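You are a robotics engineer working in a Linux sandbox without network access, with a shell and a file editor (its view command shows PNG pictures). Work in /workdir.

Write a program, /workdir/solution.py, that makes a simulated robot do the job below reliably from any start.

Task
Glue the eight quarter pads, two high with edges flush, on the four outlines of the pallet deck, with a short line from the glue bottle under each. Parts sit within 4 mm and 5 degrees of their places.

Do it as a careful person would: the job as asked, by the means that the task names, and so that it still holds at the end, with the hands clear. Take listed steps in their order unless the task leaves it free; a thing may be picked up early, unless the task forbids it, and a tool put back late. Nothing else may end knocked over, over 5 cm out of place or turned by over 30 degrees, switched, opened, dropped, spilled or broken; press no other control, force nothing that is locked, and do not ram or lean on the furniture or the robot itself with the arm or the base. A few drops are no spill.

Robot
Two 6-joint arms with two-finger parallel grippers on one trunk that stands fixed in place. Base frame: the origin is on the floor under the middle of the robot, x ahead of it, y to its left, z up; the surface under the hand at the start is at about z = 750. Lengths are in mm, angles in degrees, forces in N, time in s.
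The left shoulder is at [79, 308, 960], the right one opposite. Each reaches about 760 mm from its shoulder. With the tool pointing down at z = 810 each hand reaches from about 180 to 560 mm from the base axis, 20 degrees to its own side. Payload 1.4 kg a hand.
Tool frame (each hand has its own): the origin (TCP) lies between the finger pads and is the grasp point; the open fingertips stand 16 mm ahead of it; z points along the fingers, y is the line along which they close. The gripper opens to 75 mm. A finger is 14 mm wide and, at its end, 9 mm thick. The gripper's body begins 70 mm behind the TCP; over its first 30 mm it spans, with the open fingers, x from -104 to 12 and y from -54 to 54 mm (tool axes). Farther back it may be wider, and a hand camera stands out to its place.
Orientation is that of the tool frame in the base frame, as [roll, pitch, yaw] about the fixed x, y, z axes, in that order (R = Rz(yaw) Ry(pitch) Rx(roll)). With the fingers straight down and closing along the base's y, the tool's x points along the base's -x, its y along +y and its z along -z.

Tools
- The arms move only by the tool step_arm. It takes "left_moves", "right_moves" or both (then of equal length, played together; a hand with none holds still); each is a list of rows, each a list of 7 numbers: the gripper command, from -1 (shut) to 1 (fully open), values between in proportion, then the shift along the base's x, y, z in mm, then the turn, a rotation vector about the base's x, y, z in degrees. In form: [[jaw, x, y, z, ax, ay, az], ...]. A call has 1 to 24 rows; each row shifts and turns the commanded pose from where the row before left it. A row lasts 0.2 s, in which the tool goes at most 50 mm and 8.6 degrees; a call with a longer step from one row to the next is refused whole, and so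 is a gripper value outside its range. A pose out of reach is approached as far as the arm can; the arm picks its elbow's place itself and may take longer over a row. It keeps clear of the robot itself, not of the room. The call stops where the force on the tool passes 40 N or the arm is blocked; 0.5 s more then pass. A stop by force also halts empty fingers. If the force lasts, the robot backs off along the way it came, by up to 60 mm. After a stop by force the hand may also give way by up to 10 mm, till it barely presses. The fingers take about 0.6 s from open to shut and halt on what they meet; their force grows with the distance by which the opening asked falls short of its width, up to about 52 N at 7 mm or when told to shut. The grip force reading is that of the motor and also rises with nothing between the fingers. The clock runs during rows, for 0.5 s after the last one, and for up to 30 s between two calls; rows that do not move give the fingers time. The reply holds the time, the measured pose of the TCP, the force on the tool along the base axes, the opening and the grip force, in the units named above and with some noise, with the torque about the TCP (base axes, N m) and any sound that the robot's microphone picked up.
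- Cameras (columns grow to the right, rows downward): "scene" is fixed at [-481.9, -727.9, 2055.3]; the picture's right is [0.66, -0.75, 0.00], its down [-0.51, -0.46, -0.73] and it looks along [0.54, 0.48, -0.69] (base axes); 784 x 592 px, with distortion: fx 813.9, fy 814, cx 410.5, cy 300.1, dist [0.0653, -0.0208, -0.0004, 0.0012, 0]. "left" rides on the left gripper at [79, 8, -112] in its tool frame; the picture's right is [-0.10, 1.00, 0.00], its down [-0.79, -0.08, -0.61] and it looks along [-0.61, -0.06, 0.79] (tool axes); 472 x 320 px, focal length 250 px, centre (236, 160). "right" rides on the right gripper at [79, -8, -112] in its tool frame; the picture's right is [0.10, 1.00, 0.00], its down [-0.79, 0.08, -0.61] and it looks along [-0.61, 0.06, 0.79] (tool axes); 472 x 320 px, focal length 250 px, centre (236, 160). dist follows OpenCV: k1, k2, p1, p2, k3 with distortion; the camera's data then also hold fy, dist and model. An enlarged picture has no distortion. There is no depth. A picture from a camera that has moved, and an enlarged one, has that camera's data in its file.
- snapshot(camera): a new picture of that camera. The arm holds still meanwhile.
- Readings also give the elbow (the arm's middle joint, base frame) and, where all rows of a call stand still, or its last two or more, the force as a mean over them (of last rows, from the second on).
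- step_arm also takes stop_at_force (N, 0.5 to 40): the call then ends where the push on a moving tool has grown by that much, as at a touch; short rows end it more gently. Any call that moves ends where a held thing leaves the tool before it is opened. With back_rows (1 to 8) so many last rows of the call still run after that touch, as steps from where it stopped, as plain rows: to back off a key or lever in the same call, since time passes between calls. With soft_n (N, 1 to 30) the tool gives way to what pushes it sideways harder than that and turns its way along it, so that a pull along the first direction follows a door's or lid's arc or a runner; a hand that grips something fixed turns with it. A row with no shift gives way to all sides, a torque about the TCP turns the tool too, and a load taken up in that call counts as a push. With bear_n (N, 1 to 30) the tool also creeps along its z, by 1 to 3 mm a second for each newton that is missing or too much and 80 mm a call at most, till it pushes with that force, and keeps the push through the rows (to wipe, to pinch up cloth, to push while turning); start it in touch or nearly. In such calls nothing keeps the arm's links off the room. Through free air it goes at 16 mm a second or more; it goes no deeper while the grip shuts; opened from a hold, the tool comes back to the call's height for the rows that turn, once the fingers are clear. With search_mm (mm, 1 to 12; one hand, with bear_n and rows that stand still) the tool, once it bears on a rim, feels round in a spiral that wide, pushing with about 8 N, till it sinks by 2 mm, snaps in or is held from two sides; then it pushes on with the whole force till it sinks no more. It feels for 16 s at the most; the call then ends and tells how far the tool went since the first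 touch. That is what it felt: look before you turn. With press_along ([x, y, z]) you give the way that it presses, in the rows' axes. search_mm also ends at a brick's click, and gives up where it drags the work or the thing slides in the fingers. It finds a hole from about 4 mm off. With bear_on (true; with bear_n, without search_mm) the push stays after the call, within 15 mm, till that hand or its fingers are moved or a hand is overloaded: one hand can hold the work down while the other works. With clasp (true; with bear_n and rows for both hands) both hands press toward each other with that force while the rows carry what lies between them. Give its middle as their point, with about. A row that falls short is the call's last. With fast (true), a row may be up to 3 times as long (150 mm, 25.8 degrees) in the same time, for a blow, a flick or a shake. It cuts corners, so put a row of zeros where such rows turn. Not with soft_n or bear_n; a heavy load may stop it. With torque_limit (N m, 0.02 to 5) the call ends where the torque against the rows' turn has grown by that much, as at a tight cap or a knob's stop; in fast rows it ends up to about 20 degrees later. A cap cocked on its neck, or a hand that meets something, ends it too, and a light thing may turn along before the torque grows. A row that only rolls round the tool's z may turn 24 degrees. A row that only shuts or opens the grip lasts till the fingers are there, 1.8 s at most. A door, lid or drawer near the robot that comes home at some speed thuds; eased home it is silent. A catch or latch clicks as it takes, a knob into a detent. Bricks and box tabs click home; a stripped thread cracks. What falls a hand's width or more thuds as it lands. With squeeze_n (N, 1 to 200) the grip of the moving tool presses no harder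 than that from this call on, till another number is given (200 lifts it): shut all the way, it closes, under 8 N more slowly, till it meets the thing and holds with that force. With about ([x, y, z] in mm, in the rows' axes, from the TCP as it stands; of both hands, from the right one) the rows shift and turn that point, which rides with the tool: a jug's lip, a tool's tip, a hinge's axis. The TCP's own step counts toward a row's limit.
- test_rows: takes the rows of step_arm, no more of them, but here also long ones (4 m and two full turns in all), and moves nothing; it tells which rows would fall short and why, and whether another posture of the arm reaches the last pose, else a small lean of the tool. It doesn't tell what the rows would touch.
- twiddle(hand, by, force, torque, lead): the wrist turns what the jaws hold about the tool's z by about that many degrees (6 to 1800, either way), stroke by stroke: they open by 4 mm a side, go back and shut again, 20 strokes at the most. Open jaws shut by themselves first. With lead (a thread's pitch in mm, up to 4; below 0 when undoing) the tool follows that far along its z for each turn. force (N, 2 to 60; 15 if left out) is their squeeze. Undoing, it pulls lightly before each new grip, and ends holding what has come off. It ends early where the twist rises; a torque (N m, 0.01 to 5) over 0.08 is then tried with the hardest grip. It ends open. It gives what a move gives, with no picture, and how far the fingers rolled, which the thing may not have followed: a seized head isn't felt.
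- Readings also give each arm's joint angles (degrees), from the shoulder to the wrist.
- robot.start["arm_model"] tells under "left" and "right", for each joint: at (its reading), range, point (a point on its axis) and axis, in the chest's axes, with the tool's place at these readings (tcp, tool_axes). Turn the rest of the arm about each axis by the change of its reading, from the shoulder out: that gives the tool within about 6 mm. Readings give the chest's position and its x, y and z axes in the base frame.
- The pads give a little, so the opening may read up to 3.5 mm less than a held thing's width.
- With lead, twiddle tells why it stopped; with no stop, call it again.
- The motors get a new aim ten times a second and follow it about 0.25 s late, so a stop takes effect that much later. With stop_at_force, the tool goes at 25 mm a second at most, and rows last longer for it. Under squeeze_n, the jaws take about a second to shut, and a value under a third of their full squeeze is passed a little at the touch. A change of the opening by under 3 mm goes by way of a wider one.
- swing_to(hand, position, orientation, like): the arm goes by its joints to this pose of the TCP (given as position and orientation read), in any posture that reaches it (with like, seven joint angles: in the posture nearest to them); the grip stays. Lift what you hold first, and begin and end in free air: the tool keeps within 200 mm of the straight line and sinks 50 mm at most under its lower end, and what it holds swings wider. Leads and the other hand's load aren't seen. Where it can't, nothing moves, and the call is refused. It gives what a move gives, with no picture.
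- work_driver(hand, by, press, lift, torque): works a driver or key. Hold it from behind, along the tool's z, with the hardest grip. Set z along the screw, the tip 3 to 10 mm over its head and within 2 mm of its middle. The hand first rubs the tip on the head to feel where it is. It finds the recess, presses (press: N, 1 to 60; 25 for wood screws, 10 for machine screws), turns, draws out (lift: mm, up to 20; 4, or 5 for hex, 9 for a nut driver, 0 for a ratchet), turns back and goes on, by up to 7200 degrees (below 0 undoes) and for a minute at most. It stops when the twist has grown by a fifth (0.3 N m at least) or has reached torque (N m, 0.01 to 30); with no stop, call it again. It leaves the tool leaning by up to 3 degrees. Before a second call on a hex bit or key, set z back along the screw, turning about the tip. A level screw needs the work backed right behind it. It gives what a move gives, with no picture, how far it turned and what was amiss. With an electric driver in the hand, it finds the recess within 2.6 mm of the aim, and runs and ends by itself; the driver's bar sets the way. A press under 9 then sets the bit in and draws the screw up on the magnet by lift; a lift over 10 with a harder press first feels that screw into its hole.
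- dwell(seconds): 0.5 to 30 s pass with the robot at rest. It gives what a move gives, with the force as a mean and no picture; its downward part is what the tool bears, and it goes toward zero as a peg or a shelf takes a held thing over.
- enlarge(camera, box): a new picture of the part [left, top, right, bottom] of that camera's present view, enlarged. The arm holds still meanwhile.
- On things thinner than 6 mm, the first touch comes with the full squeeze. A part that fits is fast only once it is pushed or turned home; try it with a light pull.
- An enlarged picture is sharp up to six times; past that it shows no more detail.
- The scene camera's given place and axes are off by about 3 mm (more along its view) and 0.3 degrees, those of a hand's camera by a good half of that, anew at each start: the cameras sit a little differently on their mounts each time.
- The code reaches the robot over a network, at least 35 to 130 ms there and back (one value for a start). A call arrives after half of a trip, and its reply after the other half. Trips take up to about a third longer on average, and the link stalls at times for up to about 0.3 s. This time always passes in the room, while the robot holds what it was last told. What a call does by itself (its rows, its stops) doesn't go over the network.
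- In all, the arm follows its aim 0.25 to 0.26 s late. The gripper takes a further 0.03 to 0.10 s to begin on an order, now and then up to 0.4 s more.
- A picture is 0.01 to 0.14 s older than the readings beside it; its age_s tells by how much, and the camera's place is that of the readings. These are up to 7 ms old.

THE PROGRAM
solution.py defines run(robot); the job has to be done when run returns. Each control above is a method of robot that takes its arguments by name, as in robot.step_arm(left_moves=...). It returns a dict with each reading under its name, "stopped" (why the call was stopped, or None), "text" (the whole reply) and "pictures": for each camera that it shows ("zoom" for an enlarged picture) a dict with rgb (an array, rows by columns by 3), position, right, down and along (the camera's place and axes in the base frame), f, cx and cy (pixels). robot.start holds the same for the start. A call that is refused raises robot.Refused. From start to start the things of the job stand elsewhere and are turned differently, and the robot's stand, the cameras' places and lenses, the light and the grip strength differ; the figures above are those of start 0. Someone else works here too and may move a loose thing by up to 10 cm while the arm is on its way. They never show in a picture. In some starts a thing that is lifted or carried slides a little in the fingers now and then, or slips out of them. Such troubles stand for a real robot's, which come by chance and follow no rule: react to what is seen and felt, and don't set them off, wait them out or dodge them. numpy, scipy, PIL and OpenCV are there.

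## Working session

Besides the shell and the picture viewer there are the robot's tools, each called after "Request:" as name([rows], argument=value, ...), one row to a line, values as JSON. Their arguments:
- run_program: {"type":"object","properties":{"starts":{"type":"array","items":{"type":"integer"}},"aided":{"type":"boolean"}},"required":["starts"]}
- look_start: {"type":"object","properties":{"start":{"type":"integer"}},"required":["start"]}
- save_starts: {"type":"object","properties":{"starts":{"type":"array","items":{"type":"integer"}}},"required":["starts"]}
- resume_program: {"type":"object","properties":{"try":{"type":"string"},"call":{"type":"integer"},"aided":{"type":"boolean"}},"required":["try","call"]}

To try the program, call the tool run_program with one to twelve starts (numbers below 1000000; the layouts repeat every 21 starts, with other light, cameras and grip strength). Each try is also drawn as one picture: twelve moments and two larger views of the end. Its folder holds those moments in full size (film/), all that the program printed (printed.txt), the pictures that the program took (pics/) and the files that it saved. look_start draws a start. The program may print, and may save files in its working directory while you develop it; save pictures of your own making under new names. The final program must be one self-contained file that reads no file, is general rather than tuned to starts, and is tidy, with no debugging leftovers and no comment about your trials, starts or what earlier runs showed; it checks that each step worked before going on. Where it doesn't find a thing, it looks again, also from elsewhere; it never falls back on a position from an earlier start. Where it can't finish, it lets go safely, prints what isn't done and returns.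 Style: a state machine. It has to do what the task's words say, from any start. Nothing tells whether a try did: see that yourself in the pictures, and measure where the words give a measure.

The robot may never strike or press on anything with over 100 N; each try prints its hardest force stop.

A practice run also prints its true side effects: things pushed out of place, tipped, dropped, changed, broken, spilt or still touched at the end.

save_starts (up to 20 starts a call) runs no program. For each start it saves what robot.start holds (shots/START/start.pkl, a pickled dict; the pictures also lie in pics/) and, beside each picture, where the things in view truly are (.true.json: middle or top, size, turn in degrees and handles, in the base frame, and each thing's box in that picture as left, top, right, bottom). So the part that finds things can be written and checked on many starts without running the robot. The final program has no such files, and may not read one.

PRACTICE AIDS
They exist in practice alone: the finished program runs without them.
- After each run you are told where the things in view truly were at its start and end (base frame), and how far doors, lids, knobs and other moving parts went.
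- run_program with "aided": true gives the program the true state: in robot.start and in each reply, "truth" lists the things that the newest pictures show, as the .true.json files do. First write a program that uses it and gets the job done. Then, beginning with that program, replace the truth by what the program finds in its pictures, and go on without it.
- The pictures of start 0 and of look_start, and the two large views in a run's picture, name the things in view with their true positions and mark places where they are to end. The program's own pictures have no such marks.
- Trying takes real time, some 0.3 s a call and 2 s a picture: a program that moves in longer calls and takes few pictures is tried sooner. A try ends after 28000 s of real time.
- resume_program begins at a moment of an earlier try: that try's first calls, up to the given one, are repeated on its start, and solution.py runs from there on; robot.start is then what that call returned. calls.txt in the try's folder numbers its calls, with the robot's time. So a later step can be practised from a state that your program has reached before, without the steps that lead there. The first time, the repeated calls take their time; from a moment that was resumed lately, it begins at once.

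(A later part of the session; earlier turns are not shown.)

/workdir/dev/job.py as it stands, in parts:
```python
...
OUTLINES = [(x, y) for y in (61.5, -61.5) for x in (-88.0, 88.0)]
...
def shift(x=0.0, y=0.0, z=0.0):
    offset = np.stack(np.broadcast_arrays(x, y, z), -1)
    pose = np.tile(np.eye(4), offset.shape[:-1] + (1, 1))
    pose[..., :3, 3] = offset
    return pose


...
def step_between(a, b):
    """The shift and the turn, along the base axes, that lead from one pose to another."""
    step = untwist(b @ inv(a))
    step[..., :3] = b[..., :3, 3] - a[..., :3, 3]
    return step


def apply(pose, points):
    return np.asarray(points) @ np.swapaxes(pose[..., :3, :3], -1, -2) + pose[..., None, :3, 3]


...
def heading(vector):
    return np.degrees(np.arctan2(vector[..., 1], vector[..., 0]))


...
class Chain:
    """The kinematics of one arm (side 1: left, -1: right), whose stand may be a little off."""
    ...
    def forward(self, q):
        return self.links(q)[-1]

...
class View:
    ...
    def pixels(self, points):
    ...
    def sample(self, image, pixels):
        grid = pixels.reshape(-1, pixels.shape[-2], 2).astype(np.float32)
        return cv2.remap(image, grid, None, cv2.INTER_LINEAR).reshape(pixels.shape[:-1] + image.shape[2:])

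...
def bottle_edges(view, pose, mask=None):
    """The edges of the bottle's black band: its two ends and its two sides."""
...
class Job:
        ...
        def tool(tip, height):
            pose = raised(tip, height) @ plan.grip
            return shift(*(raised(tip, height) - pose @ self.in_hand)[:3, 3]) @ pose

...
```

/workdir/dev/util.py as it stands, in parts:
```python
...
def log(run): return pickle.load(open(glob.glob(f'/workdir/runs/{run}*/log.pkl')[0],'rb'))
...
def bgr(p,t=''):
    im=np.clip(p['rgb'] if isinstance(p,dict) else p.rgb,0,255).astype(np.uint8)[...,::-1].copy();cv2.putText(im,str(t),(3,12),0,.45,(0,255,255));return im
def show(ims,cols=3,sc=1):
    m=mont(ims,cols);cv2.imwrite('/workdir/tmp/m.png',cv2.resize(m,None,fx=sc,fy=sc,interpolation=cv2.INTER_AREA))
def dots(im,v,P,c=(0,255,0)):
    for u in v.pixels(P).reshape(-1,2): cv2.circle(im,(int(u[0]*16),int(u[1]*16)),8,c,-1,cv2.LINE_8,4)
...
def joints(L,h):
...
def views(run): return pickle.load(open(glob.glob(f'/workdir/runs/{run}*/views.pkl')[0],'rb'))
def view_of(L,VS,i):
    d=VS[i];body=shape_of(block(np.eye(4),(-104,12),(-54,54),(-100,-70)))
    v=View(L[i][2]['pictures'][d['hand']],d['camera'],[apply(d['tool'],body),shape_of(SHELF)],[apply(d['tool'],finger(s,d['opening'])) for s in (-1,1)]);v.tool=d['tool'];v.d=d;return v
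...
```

```bash
cd /workdir/dev; cat > l_test3.py <<'EOF'
from util import *
R=[]
for run in '21 24 27 38 39 31 33'.split():
    L=log('021_start'+run);VS=views('021_start'+run)
    for h in ('left','right'):
        J=joints(L,h);c=Chain(1 if h=='left' else -1)
        for (i0,A0,q0,r0),(i,A,q,r) in zip(J,J[1:]):
            d=A[-1]-A0[-1]
            if i==i0+1 and i+1 in VS and VS[i+1]['holding']=='pad' and len(A)==6 and np.abs(d[[0,2,3,4,5]]).max()<0.5 and d[1]>0.5:
                dq=q-q0;p=c.forward(q);e=step_between(c.forward(q0+dq*[0,1,0,0,0,0]),p)
                R.append([*d,*dq,*(e[:3]@p[:3,:3]*[-1,1,-1]),*(A0[-1]-q0),*(A[-1]-q)])
                if len(R)%4==0: print(run,i,h[0],'aim',d.round(2),'dq',dq.round(2),'lag0',(A0[-1]-q0).round(2),'lag',(A[-1]-q).round(2),'e',e[:3].round(1),r[h+'_force'])
R=np.array(R);print(len(R))
for k,n in ((slice(0,6),'aim'),(slice(6,12),'dq'),(slice(12,15),'e'),(slice(15,21),'lag0'),(slice(21,27),'lag')): print(n,R[:,k].mean(0),R[:,k].std(0))
EOF
python l_test3.py
```

```text
21 175 l aim [-0.    2.98 -0.   -0.32  0.    0.  ] dq [ 0.08  1.33  0.2  -0.27  0.01 -0.03] lag0 [-0.02  0.02  0.02  0.2   0.05  0.17] lag [-0.09  1.67 -0.18  0.15  0.04  0.2 ] e [-0.3 -0.4 -0.7] [-1.4, 0.9, 3.1]
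21 235 r aim [ 0.    2.29  0.   -0.32  0.2   0.  ] dq [ 0.11  0.77 -0.02  0.02  0.2   0.05] lag0 [ 0.04 -0.35 -0.14  0.3  -0.12  0.01] lag [-0.07  1.17 -0.12 -0.04 -0.13 -0.04] e [-0.2  0.3  0.1] [-2.1, -3.1, 2.9]
24 237 l aim [ 0.    3.21  0.   -0.32 -0.2   0.  ] dq [ 0.1   1.83 -0.07 -0.07  0.02  0.2 ] lag0 [ 0.09 -0.39  0.09  0.6   0.33  0.43] lag [-0.01  0.99  0.16  0.35  0.11  0.23] e [ 0.4 -0.8  0.2] [-1.8, 1.2, 2.9]
24 399 l aim [ 0.    2.92 -0.    0.32 -0.2   0.  ] dq [ 0.06  1.27 -0.29 -0.15 -0.03  0.01] lag0 [ 0.01 -0.49  0.82 -0.3   0.47 -0.05] lag [-0.05  1.16  1.11  0.17  0.31 -0.06] e [ 1.5 -1.5  1.7] [0.4, 0.5, 4.4]
24 203 r aim [ 0.    2.83  0.   -0.32 -0.2   0.  ] dq [-0.03  0.79  0.45 -0.22 -0.11  0.16] lag0 [-0.26 -0.42  0.2   0.24  0.1   0.  ] lag [-0.23  1.61 -0.25  0.14  0.01 -0.15] e [-1.3 -0.7 -2.1] [-6.9, -3.4, 2.0]
27 136 l aim [ 0.    2.82 -0.   -0.32  0.    0.  ] dq [-0.01  1.27  0.14 -0.12 -0.01  0.  ] lag0 [-0.07 -0.24  0.69 -0.23 -0.02 -0.06] lag [-0.06  1.31  0.55 -0.43 -0.01 -0.06] e [-0.4  0.  -0.5] [-2.1, 0.6, 3.6]
27 353 l aim [-0.    2.92  0.    0.   -0.   -0.  ] dq [-0.06  0.85 -0.86  0.58 -0.2  -0.04] lag0 [-0.31  0.33 -0.66  0.5  -0.57 -0.43] lag [-0.25  2.39  0.19 -0.08 -0.37 -0.4 ] e [ 1.8 -1.1  3.6] [-5.2, 3.9, 5.6]
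27 402 l aim [-0.    2.8   0.   -0.32 -0.2  -0.  ] dq [ 0.06  0.82 -1.1   0.98  0.07  0.02] lag0 [-0.17  0.07 -0.35  0.89  0.11 -0.09] lag [-0.23  2.06  0.76 -0.42 -0.15 -0.11] e [ 1.7 -1.2  4.6] [-4.5, 1.6, 5.5]
27 436 l aim [-0.    3.02  0.    0.32 -0.   -0.  ] dq [-0.05  0.64 -0.29  0.1  -0.02 -0.04] lag0 [-0.31 -0.03 -0.02 -0.1  -0.47 -0.39] lag [-0.26  2.36  0.27  0.12 -0.45 -0.36] e [ 1.3 -0.3  1.2] [-4.7, 1.9, 4.8]
27 621 l aim [0.   2.53 0.   0.   0.2  0.  ] dq [-0.07  0.97 -0.03 -0.15 -0.1  -0.05] lag0 [-0.08 -0.66  0.42 -0.53 -0.26 -0.34] lag [-0.01  0.9   0.44 -0.38  0.03 -0.28] e [0.8 0.2 0.2] [-0.8, 0.9, 2.3]
27 274 r aim [-0.    2.73  0.    0.32 -0.2  -0.  ] dq [ 0.09  0.55 -0.23 -0.04 -0.05 -0.05] lag0 [-0.01 -0.03  0.2  -0.56  0.21 -0.05] lag [-0.1   2.15  0.44 -0.2   0.07  0.  ] e [0.1 1.7 1. ] [-0.1, -2.3, 3.8]
27 702 r aim [-0.    2.55  0.    0.   -0.2  -0.  ] dq [ 0.02  1.09 -0.19  0.1  -0.12 -0.05] lag0 [-0.02 -0.49  0.33 -0.28  0.18  0.26] lag [-0.03  0.98  0.51 -0.37  0.1   0.31] e [0.1 0.8 0.9] [-3.7, -5.1, 2.8]
38 167 l aim [-0.    3.28  0.    0.32  0.2  -0.  ] dq [-0.01  2.1  -0.05 -0.15  0.01 -0.04] lag0 [-0.11 -0.36  0.06 -0.21 -0.25 -0.36] lag [-0.1   0.82  0.11  0.27 -0.06 -0.32] e [ 1.  -0.2  0.1] [-2.4, -0.2, 4.3]
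38 190 r aim [ 0.    2.64  0.   -0.32 -0.    0.  ] dq [ 0.1   1.05  0.11 -0.14  0.14  0.02] lag0 [-0.12  0.05 -0.1   0.54 -0.05 -0.11] lag [-0.22  1.64 -0.21  0.36 -0.19 -0.13] e [-0.3  0.3 -0.5] [-1.9, -1.2, 3.9]
39 212 l aim [ 0.    2.74  0.   -0.32  0.2   0.  ] dq [-0.01  1.28 -0.13  0.14  0.16  0.15] lag0 [-0.28 -0.64 -0.4   0.66 -0.18 -0.1 ] lag [-0.27  0.82 -0.27  0.2  -0.15 -0.25] e [0.4 0.4 0.6] [-1.5, 0.7, 3.0]
39 173 r aim [-0.    3.07  0.   -0.32 -0.    0.  ] dq [ 0.05  1.46  0.05  0.1  -0.08  0.02] lag0 [-0.01 -0.42  0.91  0.05  0.18  0.2 ] lag [-0.06  1.2   0.86 -0.37  0.27  0.18] e [-1.   0.2 -0.3] [-2.8, -1.8, 2.9]
39 414 r aim [ 0.    2.94  0.   -0.32  0.    0.  ] dq [ 0.1   1.63 -0.24  0.49  0.03  0.04] lag0 [ 0.12 -0.28  0.19  0.68 -0.08  0.07] lag [ 0.02  1.02  0.42 -0.13 -0.11  0.04] e [-1.  -0.1  1. ] [-3.7, -4.8, 3.6]
31 724 l aim [-0.    2.77  0.   -0.32 -0.   -0.  ] dq [ 0.02  1.11  0.11 -0.    0.01 -0.06] lag0 [ 0.01 -0.91  1.41 -0.08  0.22 -0.72] lag [-0.01  0.75  1.3  -0.4   0.22 -0.67] e [-0.6 -0.  -0.5] [-4.4, -0.1, 2.4]
31 162 r aim [ 0.    2.39  0.   -0.32 -0.2   0.  ] dq [-0.04  0.49 -0.57  0.24  0.04  0.05] lag0 [-0.04 -0.63  0.2   0.09  0.64  0.09] lag [-0.    1.27  0.77 -0.47  0.41  0.04] e [1.9 0.4 2.6] [-9.7, -3.4, 3.5]
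31 224 r aim [ 0.    3.01  0.   -0.    0.2   0.  ] dq [-0.05  1.47  0.12 -0.21 -0.4  -0.04] lag0 [ 0.11 -0.13  0.89 -0.85 -0.86  0.13] lag [ 0.16  1.42  0.77 -0.64 -0.27  0.17] e [-0.   0.7 -0.1] [-1.7, -1.2, 3.8]
31 567 r aim [-0.    2.77 -0.    0.32  0.2  -0.  ] dq [-0.08  1.74 -0.96  0.57  0.03 -0.09] lag0 [-0.08 -1.01  0.29 -0.26 -0.37 -0.54] lag [-0.01  0.03  1.25 -0.51 -0.2  -0.45] e [2.7 1.4 3.8] [-3.4, -2.5, 2.3]
33 121 l aim [ 0.    2.59 -0.    0.   -0.2   0.  ] dq [-0.    0.31 -0.09  0.14 -0.18  0.04] lag0 [-0.02 -0.   -0.51  0.47 -0.04 -0.19] lag [-0.01  2.28 -0.43  0.33 -0.06 -0.23] e [-0.1 -0.4  0.6] [-0.8, 1.2, 4.3]
33 150 l aim [0.   2.82 0.   0.   0.   0.  ] dq [ 0.02  0.69 -0.47  0.36 -0.11  0.03] lag0 [-0.03  0.08 -0.71  0.64 -0.09 -0.07] lag [-0.04  2.22 -0.24  0.28  0.02 -0.1 ] e [ 1.  -0.6  2.1] [-0.2, 0.1, 4.4]
33 512 l aim [-0.    3.    0.   -0.32 -0.   -0.  ] dq [ 0.    1.59 -0.07  0.14  0.08  0.02] lag0 [ 0.13 -0.29  0.02  0.33  0.21 -0.11] lag [ 0.12  1.11  0.09 -0.12  0.13 -0.13] e [-0.   0.3  0.4] [-2.1, 2.2, 2.3]
33 288 r aim [ 0.    2.66  0.   -0.    0.   -0.  ] dq [-0.01  1.38 -0.13  0.16  0.09 -0.03] lag0 [ 0.1  -0.73  0.95 -0.36  0.47 -0.18] lag [ 0.1   0.55  1.08 -0.52  0.39 -0.15] e [ 0.3 -0.2  0.6] [-2.5, -2.5, 3.2]
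33 434 r aim [ 0.    3.07 -0.    0.    0.2   0.  ] dq [ 0.14  0.74  0.11 -0.2  -0.01  0.1 ] lag0 [-0.01 -1.91  2.88 -1.6  -0.25 -0.06] lag [-0.14  0.43  2.77 -1.4  -0.05 -0.16] e [-0.4  1.2 -0.4] [-0.6, -0.7, 3.5]
33 544 r aim [ 0.    2.58  0.   -0.    0.2  -0.  ] dq [-0.07  0.91 -0.02  0.08 -0.35 -0.04] lag0 [ 0.17 -1.07  1.53 -0.89 -0.7   0.16] lag [ 0.24  0.6   1.55 -0.97 -0.16  0.2 ] e [-0.5  0.2  0. ] [-1.4, -2.3, 2.7]
108
aim [ 0.    2.85 -0.   -0.09  0.01 -0.  ] [0.   0.24 0.   0.25 0.16 0.03]
dq [ 0.    1.2  -0.14  0.05 -0.03 -0.  ] [0.07 0.45 0.35 0.3  0.14 0.07]
e [0.34 0.16 0.53] [1.03 0.97 1.35]
lag0 [-0.05 -0.42  0.32 -0.01 -0.08 -0.11] [0.13 0.58 0.94 0.73 0.38 0.25]
lag [-0.05  1.23  0.46 -0.15 -0.04 -0.11] [0.14 0.7  0.98 0.63 0.26 0.23]
```

```bash
cd /workdir/dev; cat > l_test4.py <<'EOF'
from util import *
for run in '21 24 27 38 39 31 33'.split():
    L=log('021_start'+run);VS=views('021_start'+run);o=[]
    for h in ('left','right'):
        J=joints(L,h);c=Chain(1 if h=='left' else -1)
        for (i0,A0,q0,r0),(i,A,q,r),(i2,A2,q2,r2) in zip(J,J[1:],J[2:]):
            d=A[-1]-A0[-1]
            if i==i0+1 and i+1 in VS and VS[i+1]['holding']=='pad' and len(A)==6 and np.abs(d[[0,2,3,4,5]]).max()<0.5 and d[1]>0.5 and i2==i+2:
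                dk=[x['centre'][2] for x in r2['truth'] if 'deck' in x['name']];p=c.forward(q)
                x=min([x for x in L[i+1][2]['truth'] if 'quarter' in x['name']],key=lambda x:norm(np.array(x['centre'])-p[:3,3]))
                n=sum(map(len,VS[i+1]['pads']))
                o.append(f"{i}:n{n} z{x['centre'][2]:.0f} dt{r2['time_s']-r['time_s']-.2*len(A2)-.5:.1f} F{r[h+'_force'][2]:.0f} deck{dk}")
    print(run,' | '.join(o))
EOF
python l_test4.py; sed -n 168,176p ../runs/021_start27/calls.txt | cut -c1-200; python - <<'EOF'
from util import *
L=log('021_start27')
for i in (169,171,172): print(L[i][2]['text'][:600]); print([ (x['name'],x['centre'],x['tilt']) for x in L[i][2]['truth']])
print(L[170][2]['truth'][0])
EOF
```

```text
21 132:n0 z788 dt0.1 F3 deck[765.0] | 167:n1 z789 dt0.2 F3 deck[765.0] | 235:n2 z788 dt0.2 F3 deck[765.0]
24 237:n3 z789 dt0.2 F3 deck[765.0] | 366:n4 z818 dt0.2 F3 deck[765.0] | 399:n5 z819 dt0.2 F4 deck[765.0] | 203:n2 z789 dt0.2 F2 deck[765.0] | 483:n7 z818 dt0.2 F2 deck[765.0]
27 136:n0 z788 dt0.2 F4 deck[765.0] | 169:n1 z788 dt0.2 F3 deck[777.0] | 347:n2 z799 dt0.3 F7 deck[771.0] | 353:n2 z799 dt0.2 F6 deck[771.0] | 359:n2 z799 dt0.2 F4 deck[771.0] | 366:n2 z798 dt0.2 F5 deck[771.0] | 374:n2 z798 dt0.2 F4 deck[771.0] | 402:n2 z791 dt0.4 F6 deck[765.0] | 409:n2 z791 dt0.2 F4 deck[765.0] | 419:n2 z792 dt0.2 F6 deck[765.0] | 427:n2 z791 dt0.3 F5 deck[765.0] | 436:n2 z791 dt0.3 F5 deck[765.0] | 612:n4 z818 dt0.2 F3 deck[765.0] | 665:n6 z818 dt0.3 F2 deck[765.0] | 274:n1 z799 dt0.3 F4 deck[771.0] | 282:n1 z798 dt0.3 F4 deck[771.0] | 695:n7 z820 dt0.3 F5 deck[765.0] | 702:n7 z819 dt0.3 F3 deck[765.0]
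38 
39 138:n0 z788 dt0.2 F4 deck[765.0] | 205:n2 z789 dt0.2 F4 deck[765.0] | 372:n5 z819 dt0.2 F2 deck[765.0] | 173:n1 z788 dt0.2 F3 deck[765.0] | 404:n6 z819 dt0.2 F2 deck[765.0] | 414:n6 z819 dt0.2 F4 deck[765.0]
31 152:n1 z791 dt0.2 F5 deck[765.0] | 162:n1 z791 dt0.2 F4 deck[765.0] | 174:n1 z791 dt0.2 F3 deck[765.0] | 186:n1 z791 dt0.2 F4 deck[765.0] | 196:n1 z791 dt0.2 F3 deck[765.0] | 224:n1 z788 dt0.2 F4 deck[765.0] | 558:n3 z788 dt0.3 F3 deck[765.0] | 768:n6 z819 dt0.2 F3 deck[765.0] | 776:n6 z819 dt0.3 F3 deck[765.0]
33 121:n0 z789 dt0.2 F4 deck[765.0] | 130:n0 z788 dt0.2 F5 deck[765.0] | 137:n0 z788 dt0.4 F4 deck[765.0] | 144:n0 z789 dt0.1 F5 deck[765.0] | 150:n0 z789 dt0.2 F4 deck[765.0] | 177:n0 z788 dt0.2 F4 deck[765.0] | 606:n7 z819 dt0.2 F4 deck[765.0] | 406:n4 z822 dt0.2 F4 deck[765.0] | 415:n4 z821 dt0.2 F4 deck[765.0] | 425:n4 z821 dt0.2 F3 deck[765.0] | 434:n4 z821 dt0.3 F4 deck[765.0] | 442:n4 z822 dt0.2 F3 deck[765.0] | 471:n4 z821 dt0.3 F3 deck[765.0]
168 316.1 s step_arm
169 317.9 s step_arm
170 318.0 s snapshot
171 319.6 s step_arm
172 321.2 s step_arm
173 321.3 s snapshot
174 322.4 s dwell
175 322.5 s snapshot
176 323.6 s dwell
time_s: 317.9
left_position: [480.5, 89.5, 794.2]
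left_orientation: [-178.7, 8.0, 89.4]
left_force: [-3.3, 1.1, 3.3]
left_moment: [-0.2, -0.11, 0.0]
left_gripper_width: 52.1
left_grip_force: 30.3
left_joint angles: [28.6, 55.4, 0.0, 64.7, 57.3, 82.3, -61.9]
left_elbow: [269.3, 184.5, 1108.7]
right_position: [190.6, -519.9, 1024.6]
right_orientation: [-179.7, 22.4, 118.8]
right_force: [0.4, -1.1, 0.8]
right_moment: [0.01, 0.04, -0.03]
right_gripper_width: 75.1
right_grip_force: 0.1
right_joint angles: [-58.8, -13.8, 0.0, 106.8, 64.6, 91.2, 2.2]
right_elbow: [37.2, -262.7, 1214.1]
left joints al
[('quarter pad', [478.0, 84.0, 788.0], 0), ('quarter pad', [312.0, 444.0, 765.0], 0), ('quarter pad', [438.0, -122.0, 765.0], 0), ('quarter pad', [414.0, 444.0, 765.0], 0), ('quarter pad', [649.0, -170.0, 765.0], 0), ('quarter pad', [479.0, 260.0, 788.0], 0), ('quarter pad', [686.0, -8.0, 765.0], 0), ('quarter pad', [599.0, 462.0, 765.0], 0), ('pallet deck', [416.0, 171.0, 765.0], 0), ('foam-tipped glue bottle', [595.0, 80.0, 839.0], 0), ('corner protector', [445.0, -402.0, 830.0], 0), ('skew-cut single-ply offcut', [572.0, -592.0, 925.0], 0), ('leaflet', [780.0, 371.0, 883.0], 0)]
time_s: 319.6
left_position: [480.2, 90.4, 806.4]
left_orientation: [-178.1, 7.8, 89.6]
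left_force: [0.1, -0.4, -3.0]
left_moment: [-0.09, -0.08, 0.04]
left_gripper_width: 52.1
left_grip_force: 30.8
left_joint angles: [28.5, 55.1, 0.0, 62.5, 60.4, 82.2, -61.9]
left_elbow: [268.4, 184.9, 1112.1]
right_position: [190.6, -519.9, 1024.6]
right_orientation: [-179.7, 22.4, 118.8]
right_force: [-0.6, -0.8, 0.1]
right_moment: [0.0, 0.01, -0.01]
right_gripper_width: 75.1
right_grip_force: 0.0
right_joint angles: [-58.9, -13.8, 0.0, 106.8, 64.6, 91.2, 2.2]
right_elbow: [37.2, -262.7, 1214.1]
left joints
[('quarter pad', [478.0, 84.0, 799.0], 1), ('quarter pad', [312.0, 444.0, 765.0], 0), ('quarter pad', [438.0, -122.0, 765.0], 0), ('quarter pad', [414.0, 444.0, 765.0], 0), ('quarter pad', [649.0, -170.0, 765.0], 0), ('quarter pad', [478.0, 260.0, 800.0], 1), ('quarter pad', [686.0, -8.0, 765.0], 0), ('quarter pad', [599.0, 462.0, 765.0], 0), ('pallet deck', [415.0, 171.0, 777.0], 1), ('foam-tipped glue bottle', [595.0, 80.0, 839.0], 0), ('corner protector', [445.0, -402.0, 830.0], 0), ('skew-cut single-ply offcut', [572.0, -592.0, 925.0], 0), ('leaflet', [780.0, 371.0, 883.0], 0)]
time_s: 321.2
left_position: [479.6, 85.1, 806.7]
left_orientation: [-179.4, 8.9, 89.5]
left_force: [1.3, -0.4, -0.1]
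left_moment: [0.03, 0.03, -0.06]
left_gripper_width: 52.1
left_grip_force: 31.0
left_joint angles: [28.9, 53.7, 0.0, 64.9, 57.7, 81.9, -61.4]
left_elbow: [265.8, 186.3, 1115.0]
right_position: [190.6, -519.9, 1024.6]
right_orientation: [-179.7, 22.4, 118.8]
right_force: [-0.4, -0.1, 0.8]
right_moment: [0.0, 0.02, 0.02]
right_gripper_width: 75.1
right_grip_force: 0.0
right_joint angles: [-58.9, -13.8, 0.0, 106.8, 64.6, 91.2, 2.2]
right_elbow: [37.2, -262.7, 1214.1]
left joints a
[('quarter pad', [479.0, 81.0, 800.0], 1), ('quarter pad', [312.0, 444.0, 765.0], 0), ('quarter pad', [438.0, -122.0, 765.0], 0), ('quarter pad', [414.0, 444.0, 765.0], 0), ('quarter pad', [649.0, -170.0, 765.0], 0), ('quarter pad', [478.0, 258.0, 792.0], 2), ('quarter pad', [686.0, -8.0, 765.0], 0), ('quarter pad', [599.0, 462.0, 765.0], 0), ('pallet deck', [416.0, 169.0, 772.0], 2), ('foam-tipped glue bottle', [595.0, 80.0, 839.0], 0), ('corner protector', [445.0, -402.0, 830.0], 0), ('skew-cut single-ply offcut', [572.0, -592.0, 925.0], 0), ('leaflet', [780.0, 371.0, 883.0], 0)]
{'name': 'quarter pad', 'centre': [478.0, 84.0, 788.0], 'size': [100.0, 53.0, 30.0], 'yaw': -90.0, 'tilt': 0, 'foot_top_z': [773.0, 804.0]}
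```

```bash
cd /workdir/dev; grep -nE "!!|bottle" ../runs/021_start31/trace.txt | cut -c1-170; python - <<'EOF'
from util import *
L=log('021_start31')
for i,(n,k,r) in enumerate(L):
    if r.get('stopped'):
        for j in range(i-4,i+6):
            n,k,r=L[j];b=[(x['centre'],x['tilt']) for x in r.get('truth',[]) if 'bottle' in x['name']]
            print(j,n,r.get('time_s'),r.get('right_position'),r.get('right_gripper_width'),r.get('right_grip_force'),r.get('right_force'),b,r.get('stopped'),[l for l in r.get('text','').split('\n') if 'sound' in l or 'hear' in l])
        print()
EOF
```

```text
5: 101.7 #48 pads [(469, 376, 2), (669, 125, 4), (399, -280, 3), (483, -165, 3), (650, -136, 5), (558, -266, 4), (651, 326, 3), (375, 421, 1)] bottle False
7: 104.3 #50 pads [(469, 376, 2), (672, 124, 5), (399, -280, 4), (483, -165, 4), (650, -136, 5), (558, -266, 4), (651, 326, 3), (375, 421, 1)] bottle [647.83 -14.04]
8: 104.3 #50 == take_bottle left
16: 167.1 #81 == return_bottle left
57: 328.9 #198 !! trouble the pad doesn't come down on its place
72: 385.1 #238 == take_bottle right
74: 398.3 #244 !! trouble the right arm was stopped: stopped in row 11 (right hand): the held thing left the tool; the commanded pose is now the measured one
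76: 400.8 #246 == take_bottle right
82: 437.8 #266 == return_bottle right
99: 488.4 #299 == take_bottle right
104: 513.5 #312 == return_bottle right
109: 529.1 #322 == take_bottle right
114: 554.8 #336 == return_bottle right
119: 571.4 #347 == take_bottle right
124: 592.8 #358 == return_bottle right
129: 609.8 #369 == take_bottle right
131: 620.0 #374 !! trouble the right arm was stopped: stopped in row 11 (right hand): the held thing left the tool; the commanded pose is now the measured one
133: 622.5 #376 == take_bottle right
138: 644.5 #388 == return_bottle right
143: 661.3 #399 == take_bottle right
148: 684.2 #411 == return_bottle right
153: 701.0 #422 == take_bottle right
158: 724.0 #434 == return_bottle right
163: 739.8 #444 == take_bottle right
168: 767.6 #460 == return_bottle right
173: 783.4 #470 == take_bottle right
178: 806.4 #482 == return_bottle right
183: 823.2 #493 == take_bottle right
188: 848.5 #507 == return_bottle right
193: 865.0 #518 == take_bottle right
198: 886.8 #529 == return_bottle right
223:1026.9 #617 == take_bottle left
225:1038.1 #624 !! trouble can't make out the bottle in the fingers
227:1039.4 #625 == return_bottle left
228:1040.6 #627 !! trouble can't make out the bottle in the fingers
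230:1041.9 #628 == return_bottle left
231:1043.1 #630 !! trouble can't make out the bottle in the fingers
233:1044.4 #631 == return_bottle left
236:1062.8 #644 == take_bottle left
244:1125.4 #677 == return_bottle left
294:1295.5 #790 == take_bottle right
299:1318.9 #802 == return_bottle right
240 snapshot None None None None None [([644.0, -19.0, 839.0], 0)] None []
241 step_arm 392.1 [645.6, -20.2, 871.0] 75.2 0.0 [-6.2, -2.5, 0.0] [([644.0, -19.0, 839.0], 0)] None []
242 step_arm 393.3 [649.5, -23.0, 871.3] 75.2 0.0 [-4.8, -2.2, 0.0] [([644.0, -19.0, 839.0], 0)] None []
243 step_arm 394.8 [650.3, -23.7, 871.6] 40.6 57.8 [-4.5, -1.3, 1.0] [([645.0, -19.0, 839.0], 1)] None []
244 step_arm 398.3 [654.2, -22.9, 949.7] 0.0 44.6 [0.0, 0.5, 0.6] [([645.0, -20.0, 839.0], 0)] stopped in row 11 (right hand): the held thing left the tool; the commanded pose is now the measured one []
245 dwell 399.4 [654.2, -22.8, 949.7] 0.0 43.7 [0.2, 0.2, 0.2] [([645.0, -20.0, 839.0], 0)] None []
246 step_arm 400.8 [654.6, -22.4, 950.2] 68.3 0.0 [2.8, -0.2, 0.4] [([645.0, -20.0, 839.0], 0)] None []
247 step_arm 403.0 [603.7, -48.6, 895.6] 75.0 0.0 [3.8, 2.8, -0.7] [([645.0, -20.0, 839.0], 0)] None []
248 snapshot None None None None None [([645.0, -20.0, 839.0], 0)] None []
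249 step_arm 405.5 [647.1, -22.7, 873.5] 75.0 0.1 [-5.6, -3.1, 0.0] [([645.0, -20.0, 839.0], 0)] None []

370 step_arm 613.0 [604.1, -49.5, 903.0] 74.9 0.1 [-0.9, -0.5, 0.4] [([643.0, -20.0, 839.0], 0)] None []
371 snapshot None None None None None [([643.0, -20.0, 839.0], 0)] None []
372 step_arm 615.5 [645.8, -22.1, 869.4] 74.9 0.1 [-5.3, -2.8, 0.8] [([643.0, -20.0, 839.0], 0)] None []
373 step_arm 617.2 [646.0, -22.2, 869.6] 40.2 58.4 [-4.9, -2.5, -0.4] [([643.0, -20.0, 839.0], 0)] None []
374 step_arm 620.0 [651.8, -19.7, 954.7] 0.0 39.8 [1.5, 0.0, 0.4] [([645.0, -18.0, 839.0], 0)] stopped in row 11 (right hand): the held thing left the tool; the commanded pose is now the measured one []
375 dwell 621.1 [651.8, -19.8, 954.7] 0.0 39.2 [0.5, 0.5, -0.3] [([645.0, -18.0, 839.0], 0)] None []
376 step_arm 622.5 [651.8, -19.8, 954.8] 68.0 0.0 [-0.1, -0.4, -0.6] [([645.0, -18.0, 839.0], 0)] None []
377 step_arm 624.6 [602.7, -51.9, 894.8] 75.1 0.0 [5.8, 2.5, -1.0] [([645.0, -18.0, 839.0], 0)] None []
378 snapshot None None None None None [([645.0, -18.0, 839.0], 0)] None []
379 step_arm 627.1 [647.9, -20.3, 873.3] 75.1 0.0 [-5.8, -3.4, 0.5] [([645.0, -18.0, 839.0], 0)] None []
```

```bash
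cd /workdir/dev; sed -n '72,125p;183,243p' ../runs/021_start31/trace.txt | grep -v " sight .* err \[" | cut -c1-130
```

```text
 385.1 #238 == take_bottle right
 394.8 #243   hand [ 1.16  0.12 -0.61 -0.13  0.18 -0.04] 40.6 (42, 46)
 398.3 #244 !! trouble the right arm was stopped: stopped in row 11 (right hand): the held thing left the tool; the commanded pose
 398.3 #244 == recover right
 400.8 #246 == take_bottle right
 408.6 #251   hand [ 1.17 -0.56  0.35  0.14 -0.31 -0.21] 40.3 (43, 46)
 411.4 #253   hand [ 2.23 -0.06  0.43  0.22 -0.2  -0.34] 40.3 (30, 30)
 411.4 #253 == draw_lines right
 414.3 #255   hand [ 2.14 -0.17  0.5   0.35 -0.5  -0.56] 40.3 (28, 30)
 428.0 #262   hand [ 2.18 -0.02  0.5   0.22 -0.33 -0.34] 40.3 (30, 30)
 437.8 #266 == return_bottle right
 441.4 #268   hand [ 2.21 -0.08  0.52  0.19 -0.21 -0.29] 40.3 (30, 30)
 449.5 #273 == inspect_glue right
 452.2 #275   sight [-0.3  0.2  1.   0.1 -0.  -0. ] 222 224 err 
 452.2 #275   glue 45 353
 454.4 #277   sight [-0.7 -1.1  0.3 -0.1  0.  -0.1] 180 181 err 
 454.4 #277   glue 61 520
 454.4 #277 == pick right [ 558. -266.] t35 b-0 r0 y-0 -> 2 34
 465.1 #284   hand [-1.42  1.53 -0.65  0.17  0.17  0.24] 52.3 (24, 38)
 466.9 #285 == gauge_pad right
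 466.9 #286   hand [-1.19  0.06  0.01 -0.03 -0.41  0.08] 52.3 (30, 30)
 466.9 #286 == lay right
 488.4 #299   sight [-1.8 -0.1  0.8  0.1  0.6 -0. ] 45 49 err 
 488.4 #299 laid 2 [ 0.4  -0.91 15.    0.    0.   -0.05]
 488.4 #299 == take_bottle right
 497.3 #304   hand [ 1.19 -0.25 -0.45 -0.07  0.18 -0.12] 40.5 (41, 46)
 500.1 #306   hand [ 2.41 -0.05 -0.4   0.02  0.19 -0.27] 40.5 (28, 30)
 500.1 #306 == draw_lines right
 503.6 #308   hand [ 2.44 -0.03 -0.39  0.04  0.3  -0.32] 40.5 (29, 30)
 513.5 #312 == return_bottle right
 517.1 #314   hand [ 2.47 -0.04 -0.34  0.05  0.46 -0.32] 40.5 (30, 30)
 526.4 #320 == inspect_glue right
 529.1 #322   sight [-1.   0.3  0.9  0.1 -0.   0. ] 206 208 err 
 529.1 #322   glue 50 525
 529.1 #322 == take_bottle right
 536.1 #326   hand [ 1.43  0.13  0.23  0.02  0.09 -0.11] 40.3 (41, 46)
 538.9 #328   hand [ 2.23 -0.08  1.13  0.03  1.49 -0.17] 40.3 (15, 26)
 538.9 #328 == draw_lines right
 542.3 #330   hand [ 2.11 -0.02  0.81  0.02  0.3  -0.17] 40.3 (29, 30)
 554.8 #336 == return_bottle right
 558.2 #338   hand [ 2.08 -0.03  0.77  0.01  0.09 -0.14] 40.3 (28, 30)
 568.6 #345 == inspect_glue right
 571.4 #347   sight [-0.4  0.5  0.8  0.1 -0.1  0. ] 205 209 err 
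 571.4 #347   glue 53 641
 571.4 #347 == take_bottle right
 578.3 #351   hand [ 0.83 -0.11 -0.3   0.02  0.19  0.26] 40.2 (41, 46)
 581.1 #353   hand [ 1.95 -0.02 -0.08  0.13  0.17  0.07] 40.2 (28, 30)
 581.1 #353 == draw_lines right
 584.4 #355   hand [ 1.98 -0.01 -0.03  0.16  0.35  0.01] 40.2 (30, 30)
 592.8 #358 == return_bottle right
 596.2 #360   hand [ 1.97 -0.03 -0.02  0.18  0.34 -0.03] 40.2 (30, 30)
 823.2 #493 == take_bottle right
 833.7 #500   hand [-2.   -1.28 -0.49 -0.    0.01  0.15] 40.2 (42, 46)
 836.5 #502   hand [-1.03 -0.11 -1.19  0.17 -0.04 -0.16] 40.2 (28, 28)
 836.5 #502 == draw_lines right
 839.8 #504   hand [-1.07 -0.02 -1.12  0.19 -0.05 -0.19] 40.2 (28, 28)
 848.5 #507 == return_bottle right
 851.9 #509   hand [-1.07 -0.07 -1.1   0.23 -0.04 -0.25] 40.2 (27, 28)
 862.4 #516 == inspect_glue right
 865.0 #518   sight [ 0.7  1.   0.7  0.1 -0.1  0. ] 204 207 err 
 865.0 #518   glue 63 1086
 865.0 #518 == take_bottle right
 871.8 #522   hand [ 2.02 -1.11 -0.16  0.01  0.29 -0.06] 40.3 (42, 46)
 874.6 #524   hand [ 3.12 -0.06  0.03  0.12  0.23 -0.25] 40.3 (30, 30)
 874.6 #524 == draw_lines right
 878.1 #526   hand [ 3.12 -0.04  0.07  0.15  0.27 -0.31] 40.3 (29, 30)
 886.8 #529 == return_bottle right
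 890.4 #531   hand [ 3.12 -0.01  0.09  0.17  0.3  -0.34] 40.3 (29, 30)
 901.4 #538 == inspect_glue right
 904.2 #540   sight [ 1.   0.6  0.7  0.1 -0.1  0. ] 205 208 err 
 904.2 #540   glue 63 1219
 904.2 #540 == pick right [ 399. -280.] t-0 b-0 r0 y-0 -> 3 5
 915.2 #548   hand [ 2.16  0.64  0.97 -0.13  0.23  0.31] 51.9 (72, 72)
 917.0 #549 == gauge_pad right
 917.0 #550   hand [2.45 0.01 0.49 0.09 1.   0.32] 51.9 (39, 39)
 917.0 #550 == lay right
 947.6 #572   sight [ 1.9  0.6  1.   0.4 -0.2  0. ] 119 120 err 
 947.6 #572 laid 3 [-0.94  0.92 15.    0.    0.   -0.1 ]
 947.6 #572 == pick left [651. 326.] t36 b-0 r-15 y0 -> [362. 373.] 80
 966.9 #582   hand [-0.88  0.98 -0.03 -0.22  0.12  0.28] 56.8 (59, 59)
 968.7 #583 == set_down left
 980.0 #590 == pull left [672. 124.] 0.0 [-7. 39.  0.] 30.0 -20
1003.4 #601 pulled [668. 140. 767.   0.  -0.  36.] True
1003.4 #601 == pick left [668. 140.] t36 b12 r-15 y0 -> [588. 301.] 117
1015.1 #609   hand [ 1.77  0.48  0.14 -0.09  0.24  0.18] 56.3 (7, 72)
1016.9 #610 == set_down left
1026.9 #617 == take_bottle left
1035.3 #622   hand [ 0.07  0.05 -0.62 -0.14 -0.06 -0.29] 40.6 (36, 46)
1038.1 #624 !! trouble can't make out the bottle in the fingers
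1038.1 #624 == recover left
1039.4 #625 == return_bottle left
1040.6 #627 !! trouble can't make out the bottle in the fingers
1040.6 #627 == recover left
1041.9 #628 == return_bottle left
1043.1 #630 !! trouble can't make out the bottle in the fingers
1043.1 #630 == recover left
1044.4 #631 == return_bottle left
1045.9 #633   hand [22.66  0.14 10.28 -0.1   4.36 -0.45] 40.3 (5, 34)
1062.8 #644 == inspect_glue left
1062.8 #644 == take_bottle left
1072.0 #651   hand [2.8  0.69 0.1  0.05 0.3  0.1 ] 40.6 (36, 46)
1074.8 #653   hand [ 1.86  0.64  0.42 -0.19  0.01  0.51] 40.6 (12, 25)
1074.8 #653 == draw_lines left
1078.0 #655   hand [ 1.53  0.89 -0.02 -0.28 -2.33  0.47] 40.6 (12, 25)
1090.4 #661   hand [ 1.56  0.58 -0.11 -0.3  -2.46  0.31] 40.6 (9, 24)
1105.9 #669   hand [ 1.99  1.14  0.75 -0.43  1.14  0.76] 40.6 (13, 25)
1116.9 #674   hand [ 6.38  0.38  3.12 -0.01  0.23  0.02] 40.4 (30, 32)
```

```bash
cd /workdir/dev; python - <<'EOF'
from util import *
run='021_start31';L=log(run);VS=views(run);ims=[]
for i in (277,322,347,540):
    v=view_of(L,VS,i);S=v.d['deck']@shift(*OUTLINES[3]);x,y=np.meshgrid(np.arange(-70,70,.297),np.arange(-47.5,47.5,.297))
    im=v.sample(v.rgb,v.pixels(apply(S,np.stack([x,y,0*x],-1))));im=cv2.resize(im.astype(np.uint8)[...,::-1].copy(),(472,320));ims.append(im)
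for i in (624,627,633,653,661):
    v=view_of(L,VS,i);im=bgr(v,i);p=v.tool@v.d['in_hand']
    dots(im,v,apply(p,bottle_edges(v,p)[0].points));ims.append(im);print(i,[(x['centre'],x['tilt']) for x in L[i][2]['truth'] if 'bottle' in x['name']],apply(p,[(0,0,71)]))
show(ims,3)
EOF
```

```text
624 [([644.0, -19.0, 889.0], 1)] [[649.97 -12.26 913.6 ]]
627 [([643.0, -18.0, 892.0], 1)] [[649.22 -12.81 917.88]]
633 [([641.0, -20.0, 895.0], 1)] [[647.95 -13.66 919.94]]
653 [([649.0, -25.0, 918.0], 1)] [[650.62 -17.08 918.13]]
661 [([523.0, -43.0, 898.0], 1)] [[525.97 -38.79 899.13]]
```

View /workdir/tmp/m.png

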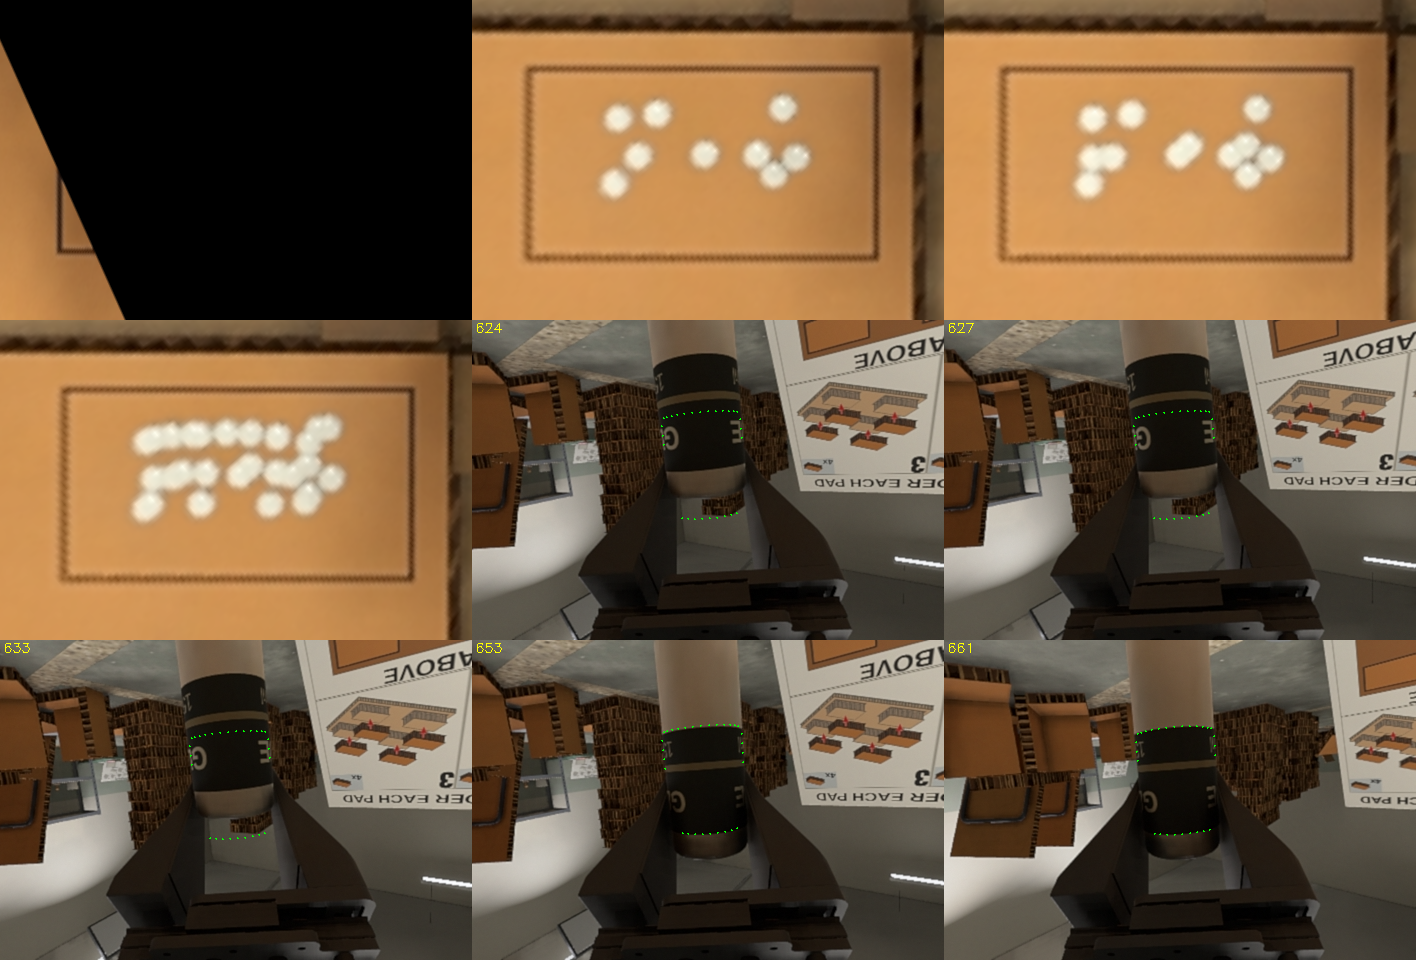

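```bash
cd /workdir/dev; cat > s_test.py <<'EOF'
from util import *
for run in sys.argv[1:]:
    L=log(run);VS=views(run);print(run)
    for h in ('left','right'):
        J=joints(L,h);c=Chain(1 if h=='left' else -1)
        for (i0,A0,q0,r0),(i,A,q,r) in zip(J,J[1:]):
            last=[k for k in VS if k<i]
            if not last or VS[max(last)]['holding']!='bottle' or len(A)<18: continue
            ih=VS[max(last)]['in_hand'];P=c.forward(A)@ih;d=P[-1,:3,3]-P[0,:3,3]
            if abs(d[2])>25 or not 35<norm(d[:2])<90: continue
            b0,b=[[(x['centre'],x['tilt']) for x in rr.get('truth',[]) if 'bottle' in x['name']] for rr in (r0,r)]
            T=c.forward(q);tip=(T@ih)[:3,3];hd=heading(T[:3,2]);rad=heading(T[:3,3]-c.stand[:3,3]);w=lambda a:(a+180)%360-180
            print(f' {i} {h[0]} n{len(A)} tip',tip.round(),'lag',(P[-1,:3,3]-tip).round(),'F',r[h+'_force'],f'dir-head {w(heading(d)-hd):.0f} head-rad {w(hd-rad):.0f} tilt {np.degrees(np.arccos(-T[2,2])):.0f}',b0 and b0[0][0][2],b and (b[0][0][2],b[0][1]),'ql',(A[-1]-q).round(1))
EOF
python s_test.py 021_start31 021_start24; grep -h "glue " ../runs/021_start{21,24,27,33,38,39}/trace.txt | awk '{printf "%s/%s ",$4,$5}'
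```

```text
021_start31
 62 l n22 tip [524. 176. 777.] lag [-18.  16. -17.] F [3.4, -1.1, 0.7] dir-head 121 head-rad -8 tilt 62 848.0 (844.0, 1) ql [-0.9  0.1  1.5  2.1  0.5 -1.2]
 67 l n22 tip [527.  -2. 779.] lag [-14.  23. -20.] F [3.0, -3.3, 2.0] dir-head 129 head-rad -10 tilt 62 849.0 (844.0, 1) ql [-0.9  0.   1.8  2.5  0.5 -1.2]
 75 l n22 tip [407. 177. 777.] lag [-19.  13. -16.] F [2.1, -2.1, 0.5] dir-head 125 head-rad -13 tilt 61 850.0 (844.0, 1) ql [-0.6 -0.2  1.6  2.3  0.6 -1.1]
 80 l n21 tip [403.   1. 779.] lag [-13.  22. -17.] F [1.7, -4.3, 1.8] dir-head 130 head-rad -1 tilt 62 847.0 (844.0, 1) ql [-0.3 -0.3  1.9  2.3  0.7 -1. ]
 658 l n21 tip [525. 177. 808.] lag [-20.  18. -17.] F [2.0, -1.7, 0.4] dir-head 107 head-rad -8 tilt 62 878.0 (875.0, 1) ql [-0.6 -0.8  2.8  1.3  1.1 -1.6]
 666 l n23 tip [527.  -1. 811.] lag [-14.  23. -19.] F [3.0, -3.3, 2.7] dir-head 142 head-rad -10 tilt 62 878.0 (874.0, 1) ql [-0.5 -0.8  3.2  1.   1.1 -1.6]
 671 l n22 tip [408. 173. 808.] lag [-21.  18. -18.] F [1.1, -1.9, 1.4] dir-head 121 head-rad -13 tilt 62 878.0 (874.0, 1) ql [-0.7 -1.1  2.6  2.2  1.  -1.8]
 676 l n22 tip [405.   2. 815.] lag [-14.  23. -18.] F [2.3, -4.1, 2.7] dir-head 127 head-rad -1 tilt 62 878.0 (875.0, 1) ql [-0.2 -0.9  2.9  1.4  1.  -1.5]
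 259 r n23 tip [411. 127. 764.] lag [-10. -24. -18.] F [2.3, 3.3, 2.3] dir-head -147 head-rad 1 tilt 58 849.0 (844.0, 1) ql [-0.5  0.2  1.1  3.1  0.  -1. ]
 265 r n22 tip [410. -47. 763.] lag [-13. -19. -14.] F [1.5, 2.0, 0.7] dir-head -124 head-rad 6 tilt 58 850.0 (844.0, 1) ql [-0.8 -0.   1.4  2.2  0.1 -1. ]
 311 r n22 tip [389. -50. 763.] lag [-12. -16. -14.] F [0.5, 1.9, 0.5] dir-head -127 head-rad 5 tilt 57 851.0 (844.0, 1) ql [-0.6  0.4  1.1  1.9  0.3 -0.7]
 335 r n22 tip [398. -49. 763.] lag [-13. -20. -16.] F [1.4, 2.8, 1.0] dir-head -130 head-rad 6 tilt 58 854.0 (844.0, 1) ql [-0.6  0.2  1.3  2.3  0.5 -1.1]
 357 r n21 tip [410. -49. 763.] lag [-12. -18. -15.] F [4.1, 4.9, -0.9] dir-head -128 head-rad 7 tilt 57 849.0 (844.0, 1) ql [-0.6  0.2  1.7  1.3  0.5 -1. ]
 387 r n22 tip [391. -47. 768.] lag [-13. -19. -14.] F [2.6, 2.5, 1.5] dir-head -132 head-rad 5 tilt 58 850.0 (844.0, 1) ql [-0.7 -0.2  1.3  2.5  0.3 -1.1]
 410 r n22 tip [401. -49. 763.] lag [-13. -18. -13.] F [2.4, 3.7, 0.9] dir-head -130 head-rad 5 tilt 58 850.0 (844.0, 0) ql [-0.7 -0.1  1.2  2.4  0.1 -0.9]
 433 r n22 tip [407. -52. 759.] lag [-10. -14.  -9.] F [1.4, 2.8, 1.5] dir-head -127 head-rad 7 tilt 57 850.0 (844.0, 1) ql [-0.5 -0.6  1.6  1.2  0.2 -0.9]
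 459 r n23 tip [391. -47. 763.] lag [-14. -20. -12.] F [2.2, 2.5, 1.3] dir-head -141 head-rad 5 tilt 58 850.0 (844.0, 1) ql [-0.5 -0.8  1.5  2.8  0.5 -1.2]
 481 r n22 tip [401. -49. 763.] lag [-15. -18. -12.] F [3.3, 3.0, 0.8] dir-head -130 head-rad 6 tilt 58 850.0 (844.0, 1) ql [-0.5 -0.7  1.5  2.8  0.3 -1.1]
 506 r n22 tip [410. -47. 763.] lag [-14. -19. -11.] F [2.7, 3.3, 0.6] dir-head -131 head-rad 7 tilt 58 851.0 (844.0, 1) ql [-0.4 -1.1  2.   2.1  0.5 -1.2]
 528 r n22 tip [392. -48. 763.] lag [-16. -19. -11.] F [2.0, 3.6, 1.5] dir-head -128 head-rad 5 tilt 58 850.0 (844.0, 1) ql [-0.3 -1.2  1.7  3.1  0.7 -0.8]
 801 r n22 tip [415. 127. 794.] lag [-13. -26. -16.] F [2.0, 4.5, 1.0] dir-head -136 head-rad 1 tilt 59 879.0 (874.0, 2) ql [-0.3 -0.6  1.4  4.1  0.5 -1. ]
021_start24
 59 l n22 tip [531. 222. 780.] lag [-19.  15. -14.] F [3.5, -1.0, 2.2] dir-head 97 head-rad -4 tilt 53 848.0 (844.0, 1) ql [-0.6 -0.1  1.3  2.3  1.4 -1. ]
 64 l n22 tip [529.  41. 781.] lag [-15.  22. -15.] F [3.2, -2.7, 1.0] dir-head 118 head-rad -4 tilt 53 850.0 (844.0, 1) ql [-0.6 -0.5  2.   2.1  1.1 -1. ]
 70 l n22 tip [404. 224. 781.] lag [-20.  13. -14.] F [1.7, -1.7, 1.3] dir-head 112 head-rad -11 tilt 53 848.0 (844.0, 1) ql [-0.5 -0.3  1.2  2.9  1.2 -1.1]
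 75 l n21 tip [403.  43. 781.] lag [-14.  20. -13.] F [2.1, -4.5, 1.9] dir-head 126 head-rad -6 tilt 53 848.0 (844.0, 1) ql [-0.5 -0.6  1.5  2.6  0.6 -1. ]
 313 l n22 tip [526. 225. 812.] lag [-21.  12. -14.] F [4.3, -1.6, 0.2] dir-head 98 head-rad -4 tilt 63 880.0 (874.0, 2) ql [-0.6 -0.7  1.2  3.4  0.6 -0.9]
 319 l n22 tip [529.  42. 813.] lag [-18.  21. -17.] F [2.4, -3.3, 2.0] dir-head 130 head-rad -4 tilt 64 878.0 (874.0, 2) ql [-0.6 -0.7  1.8  3.2  0.8 -0.8]
 327 l n23 tip [405. 226. 813.] lag [-25.  13. -17.] F [3.2, -2.5, 2.5] dir-head 112 head-rad -10 tilt 64 881.0 (874.0, 2) ql [-1.  -1.   0.9  5.4  0.5 -1.3]
 332 l n22 tip [402.  47. 813.] lag [-15.  18. -13.] F [2.6, -3.5, 1.2] dir-head 127 head-rad -5 tilt 63 878.0 (874.0, 1) ql [-0.4 -1.2  1.6  3.1  0.6 -0.9]
 156 r n22 tip [534.  25. 787.] lag [-14. -24. -21.] F [2.4, 3.7, 1.5] dir-head -128 head-rad 9 tilt 65 849.0 (844.0, 2) ql [-0.8 -0.   1.4  3.4  0.7 -1.2]
 164 r n24 tip [408. 203. 789.] lag [ -7. -25. -21.] F [2.0, 4.9, 2.2] dir-head -156 head-rad 7 tilt 65 849.0 (844.0, 1) ql [-0.5 -0.1  1.7  3.1  0.7 -0.7]
 451 r n22 tip [411.  24. 817.] lag [-12. -21. -18.] F [3.5, 3.8, 2.6] dir-head -135 head-rad 10 tilt 65 878.0 (874.0, 2) ql [-0.7 -0.5  1.6  3.1  0.5 -0.9]
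inspect_glue/left 15/100 15/96 53/359 50/349 inspect_glue/left 30/304 23/195 inspect_glue/left 54/520 inspect_glue/left 22/145 25/157 45/299 inspect_glue/left 36/356 36/342 inspect_glue/left 52/633 inspect_glue/left 24/182 41/299 26/184 54/439 inspect_glue/right 52/566 59/767 inspect_glue/left 54/469 55/428 35/269 19/124 inspect_glue/right 59/605 inspect_glue/left 57/432 53/383 52/374 52/422 inspect_glue/left 52/614 73/979 inspect_glue/left 56/432 51/381 51/374 58/433 inspect_glue/right 51/401 49/313 52/429 49/341 inspect_glue/right 54/731 inspect_glue/right 58/425 50/404 58/406 inspect_glue/left 47/344 inspect_glue/left 52/439 32/220 50/378 58/435 inspect_glue/left 55/391 52/385 51/420 inspect_glue/right 58/440 60/445 59/461 54/384 inspect_glue/left 51/342 53/397 52/341 inspect_glue/right 57/456 
```

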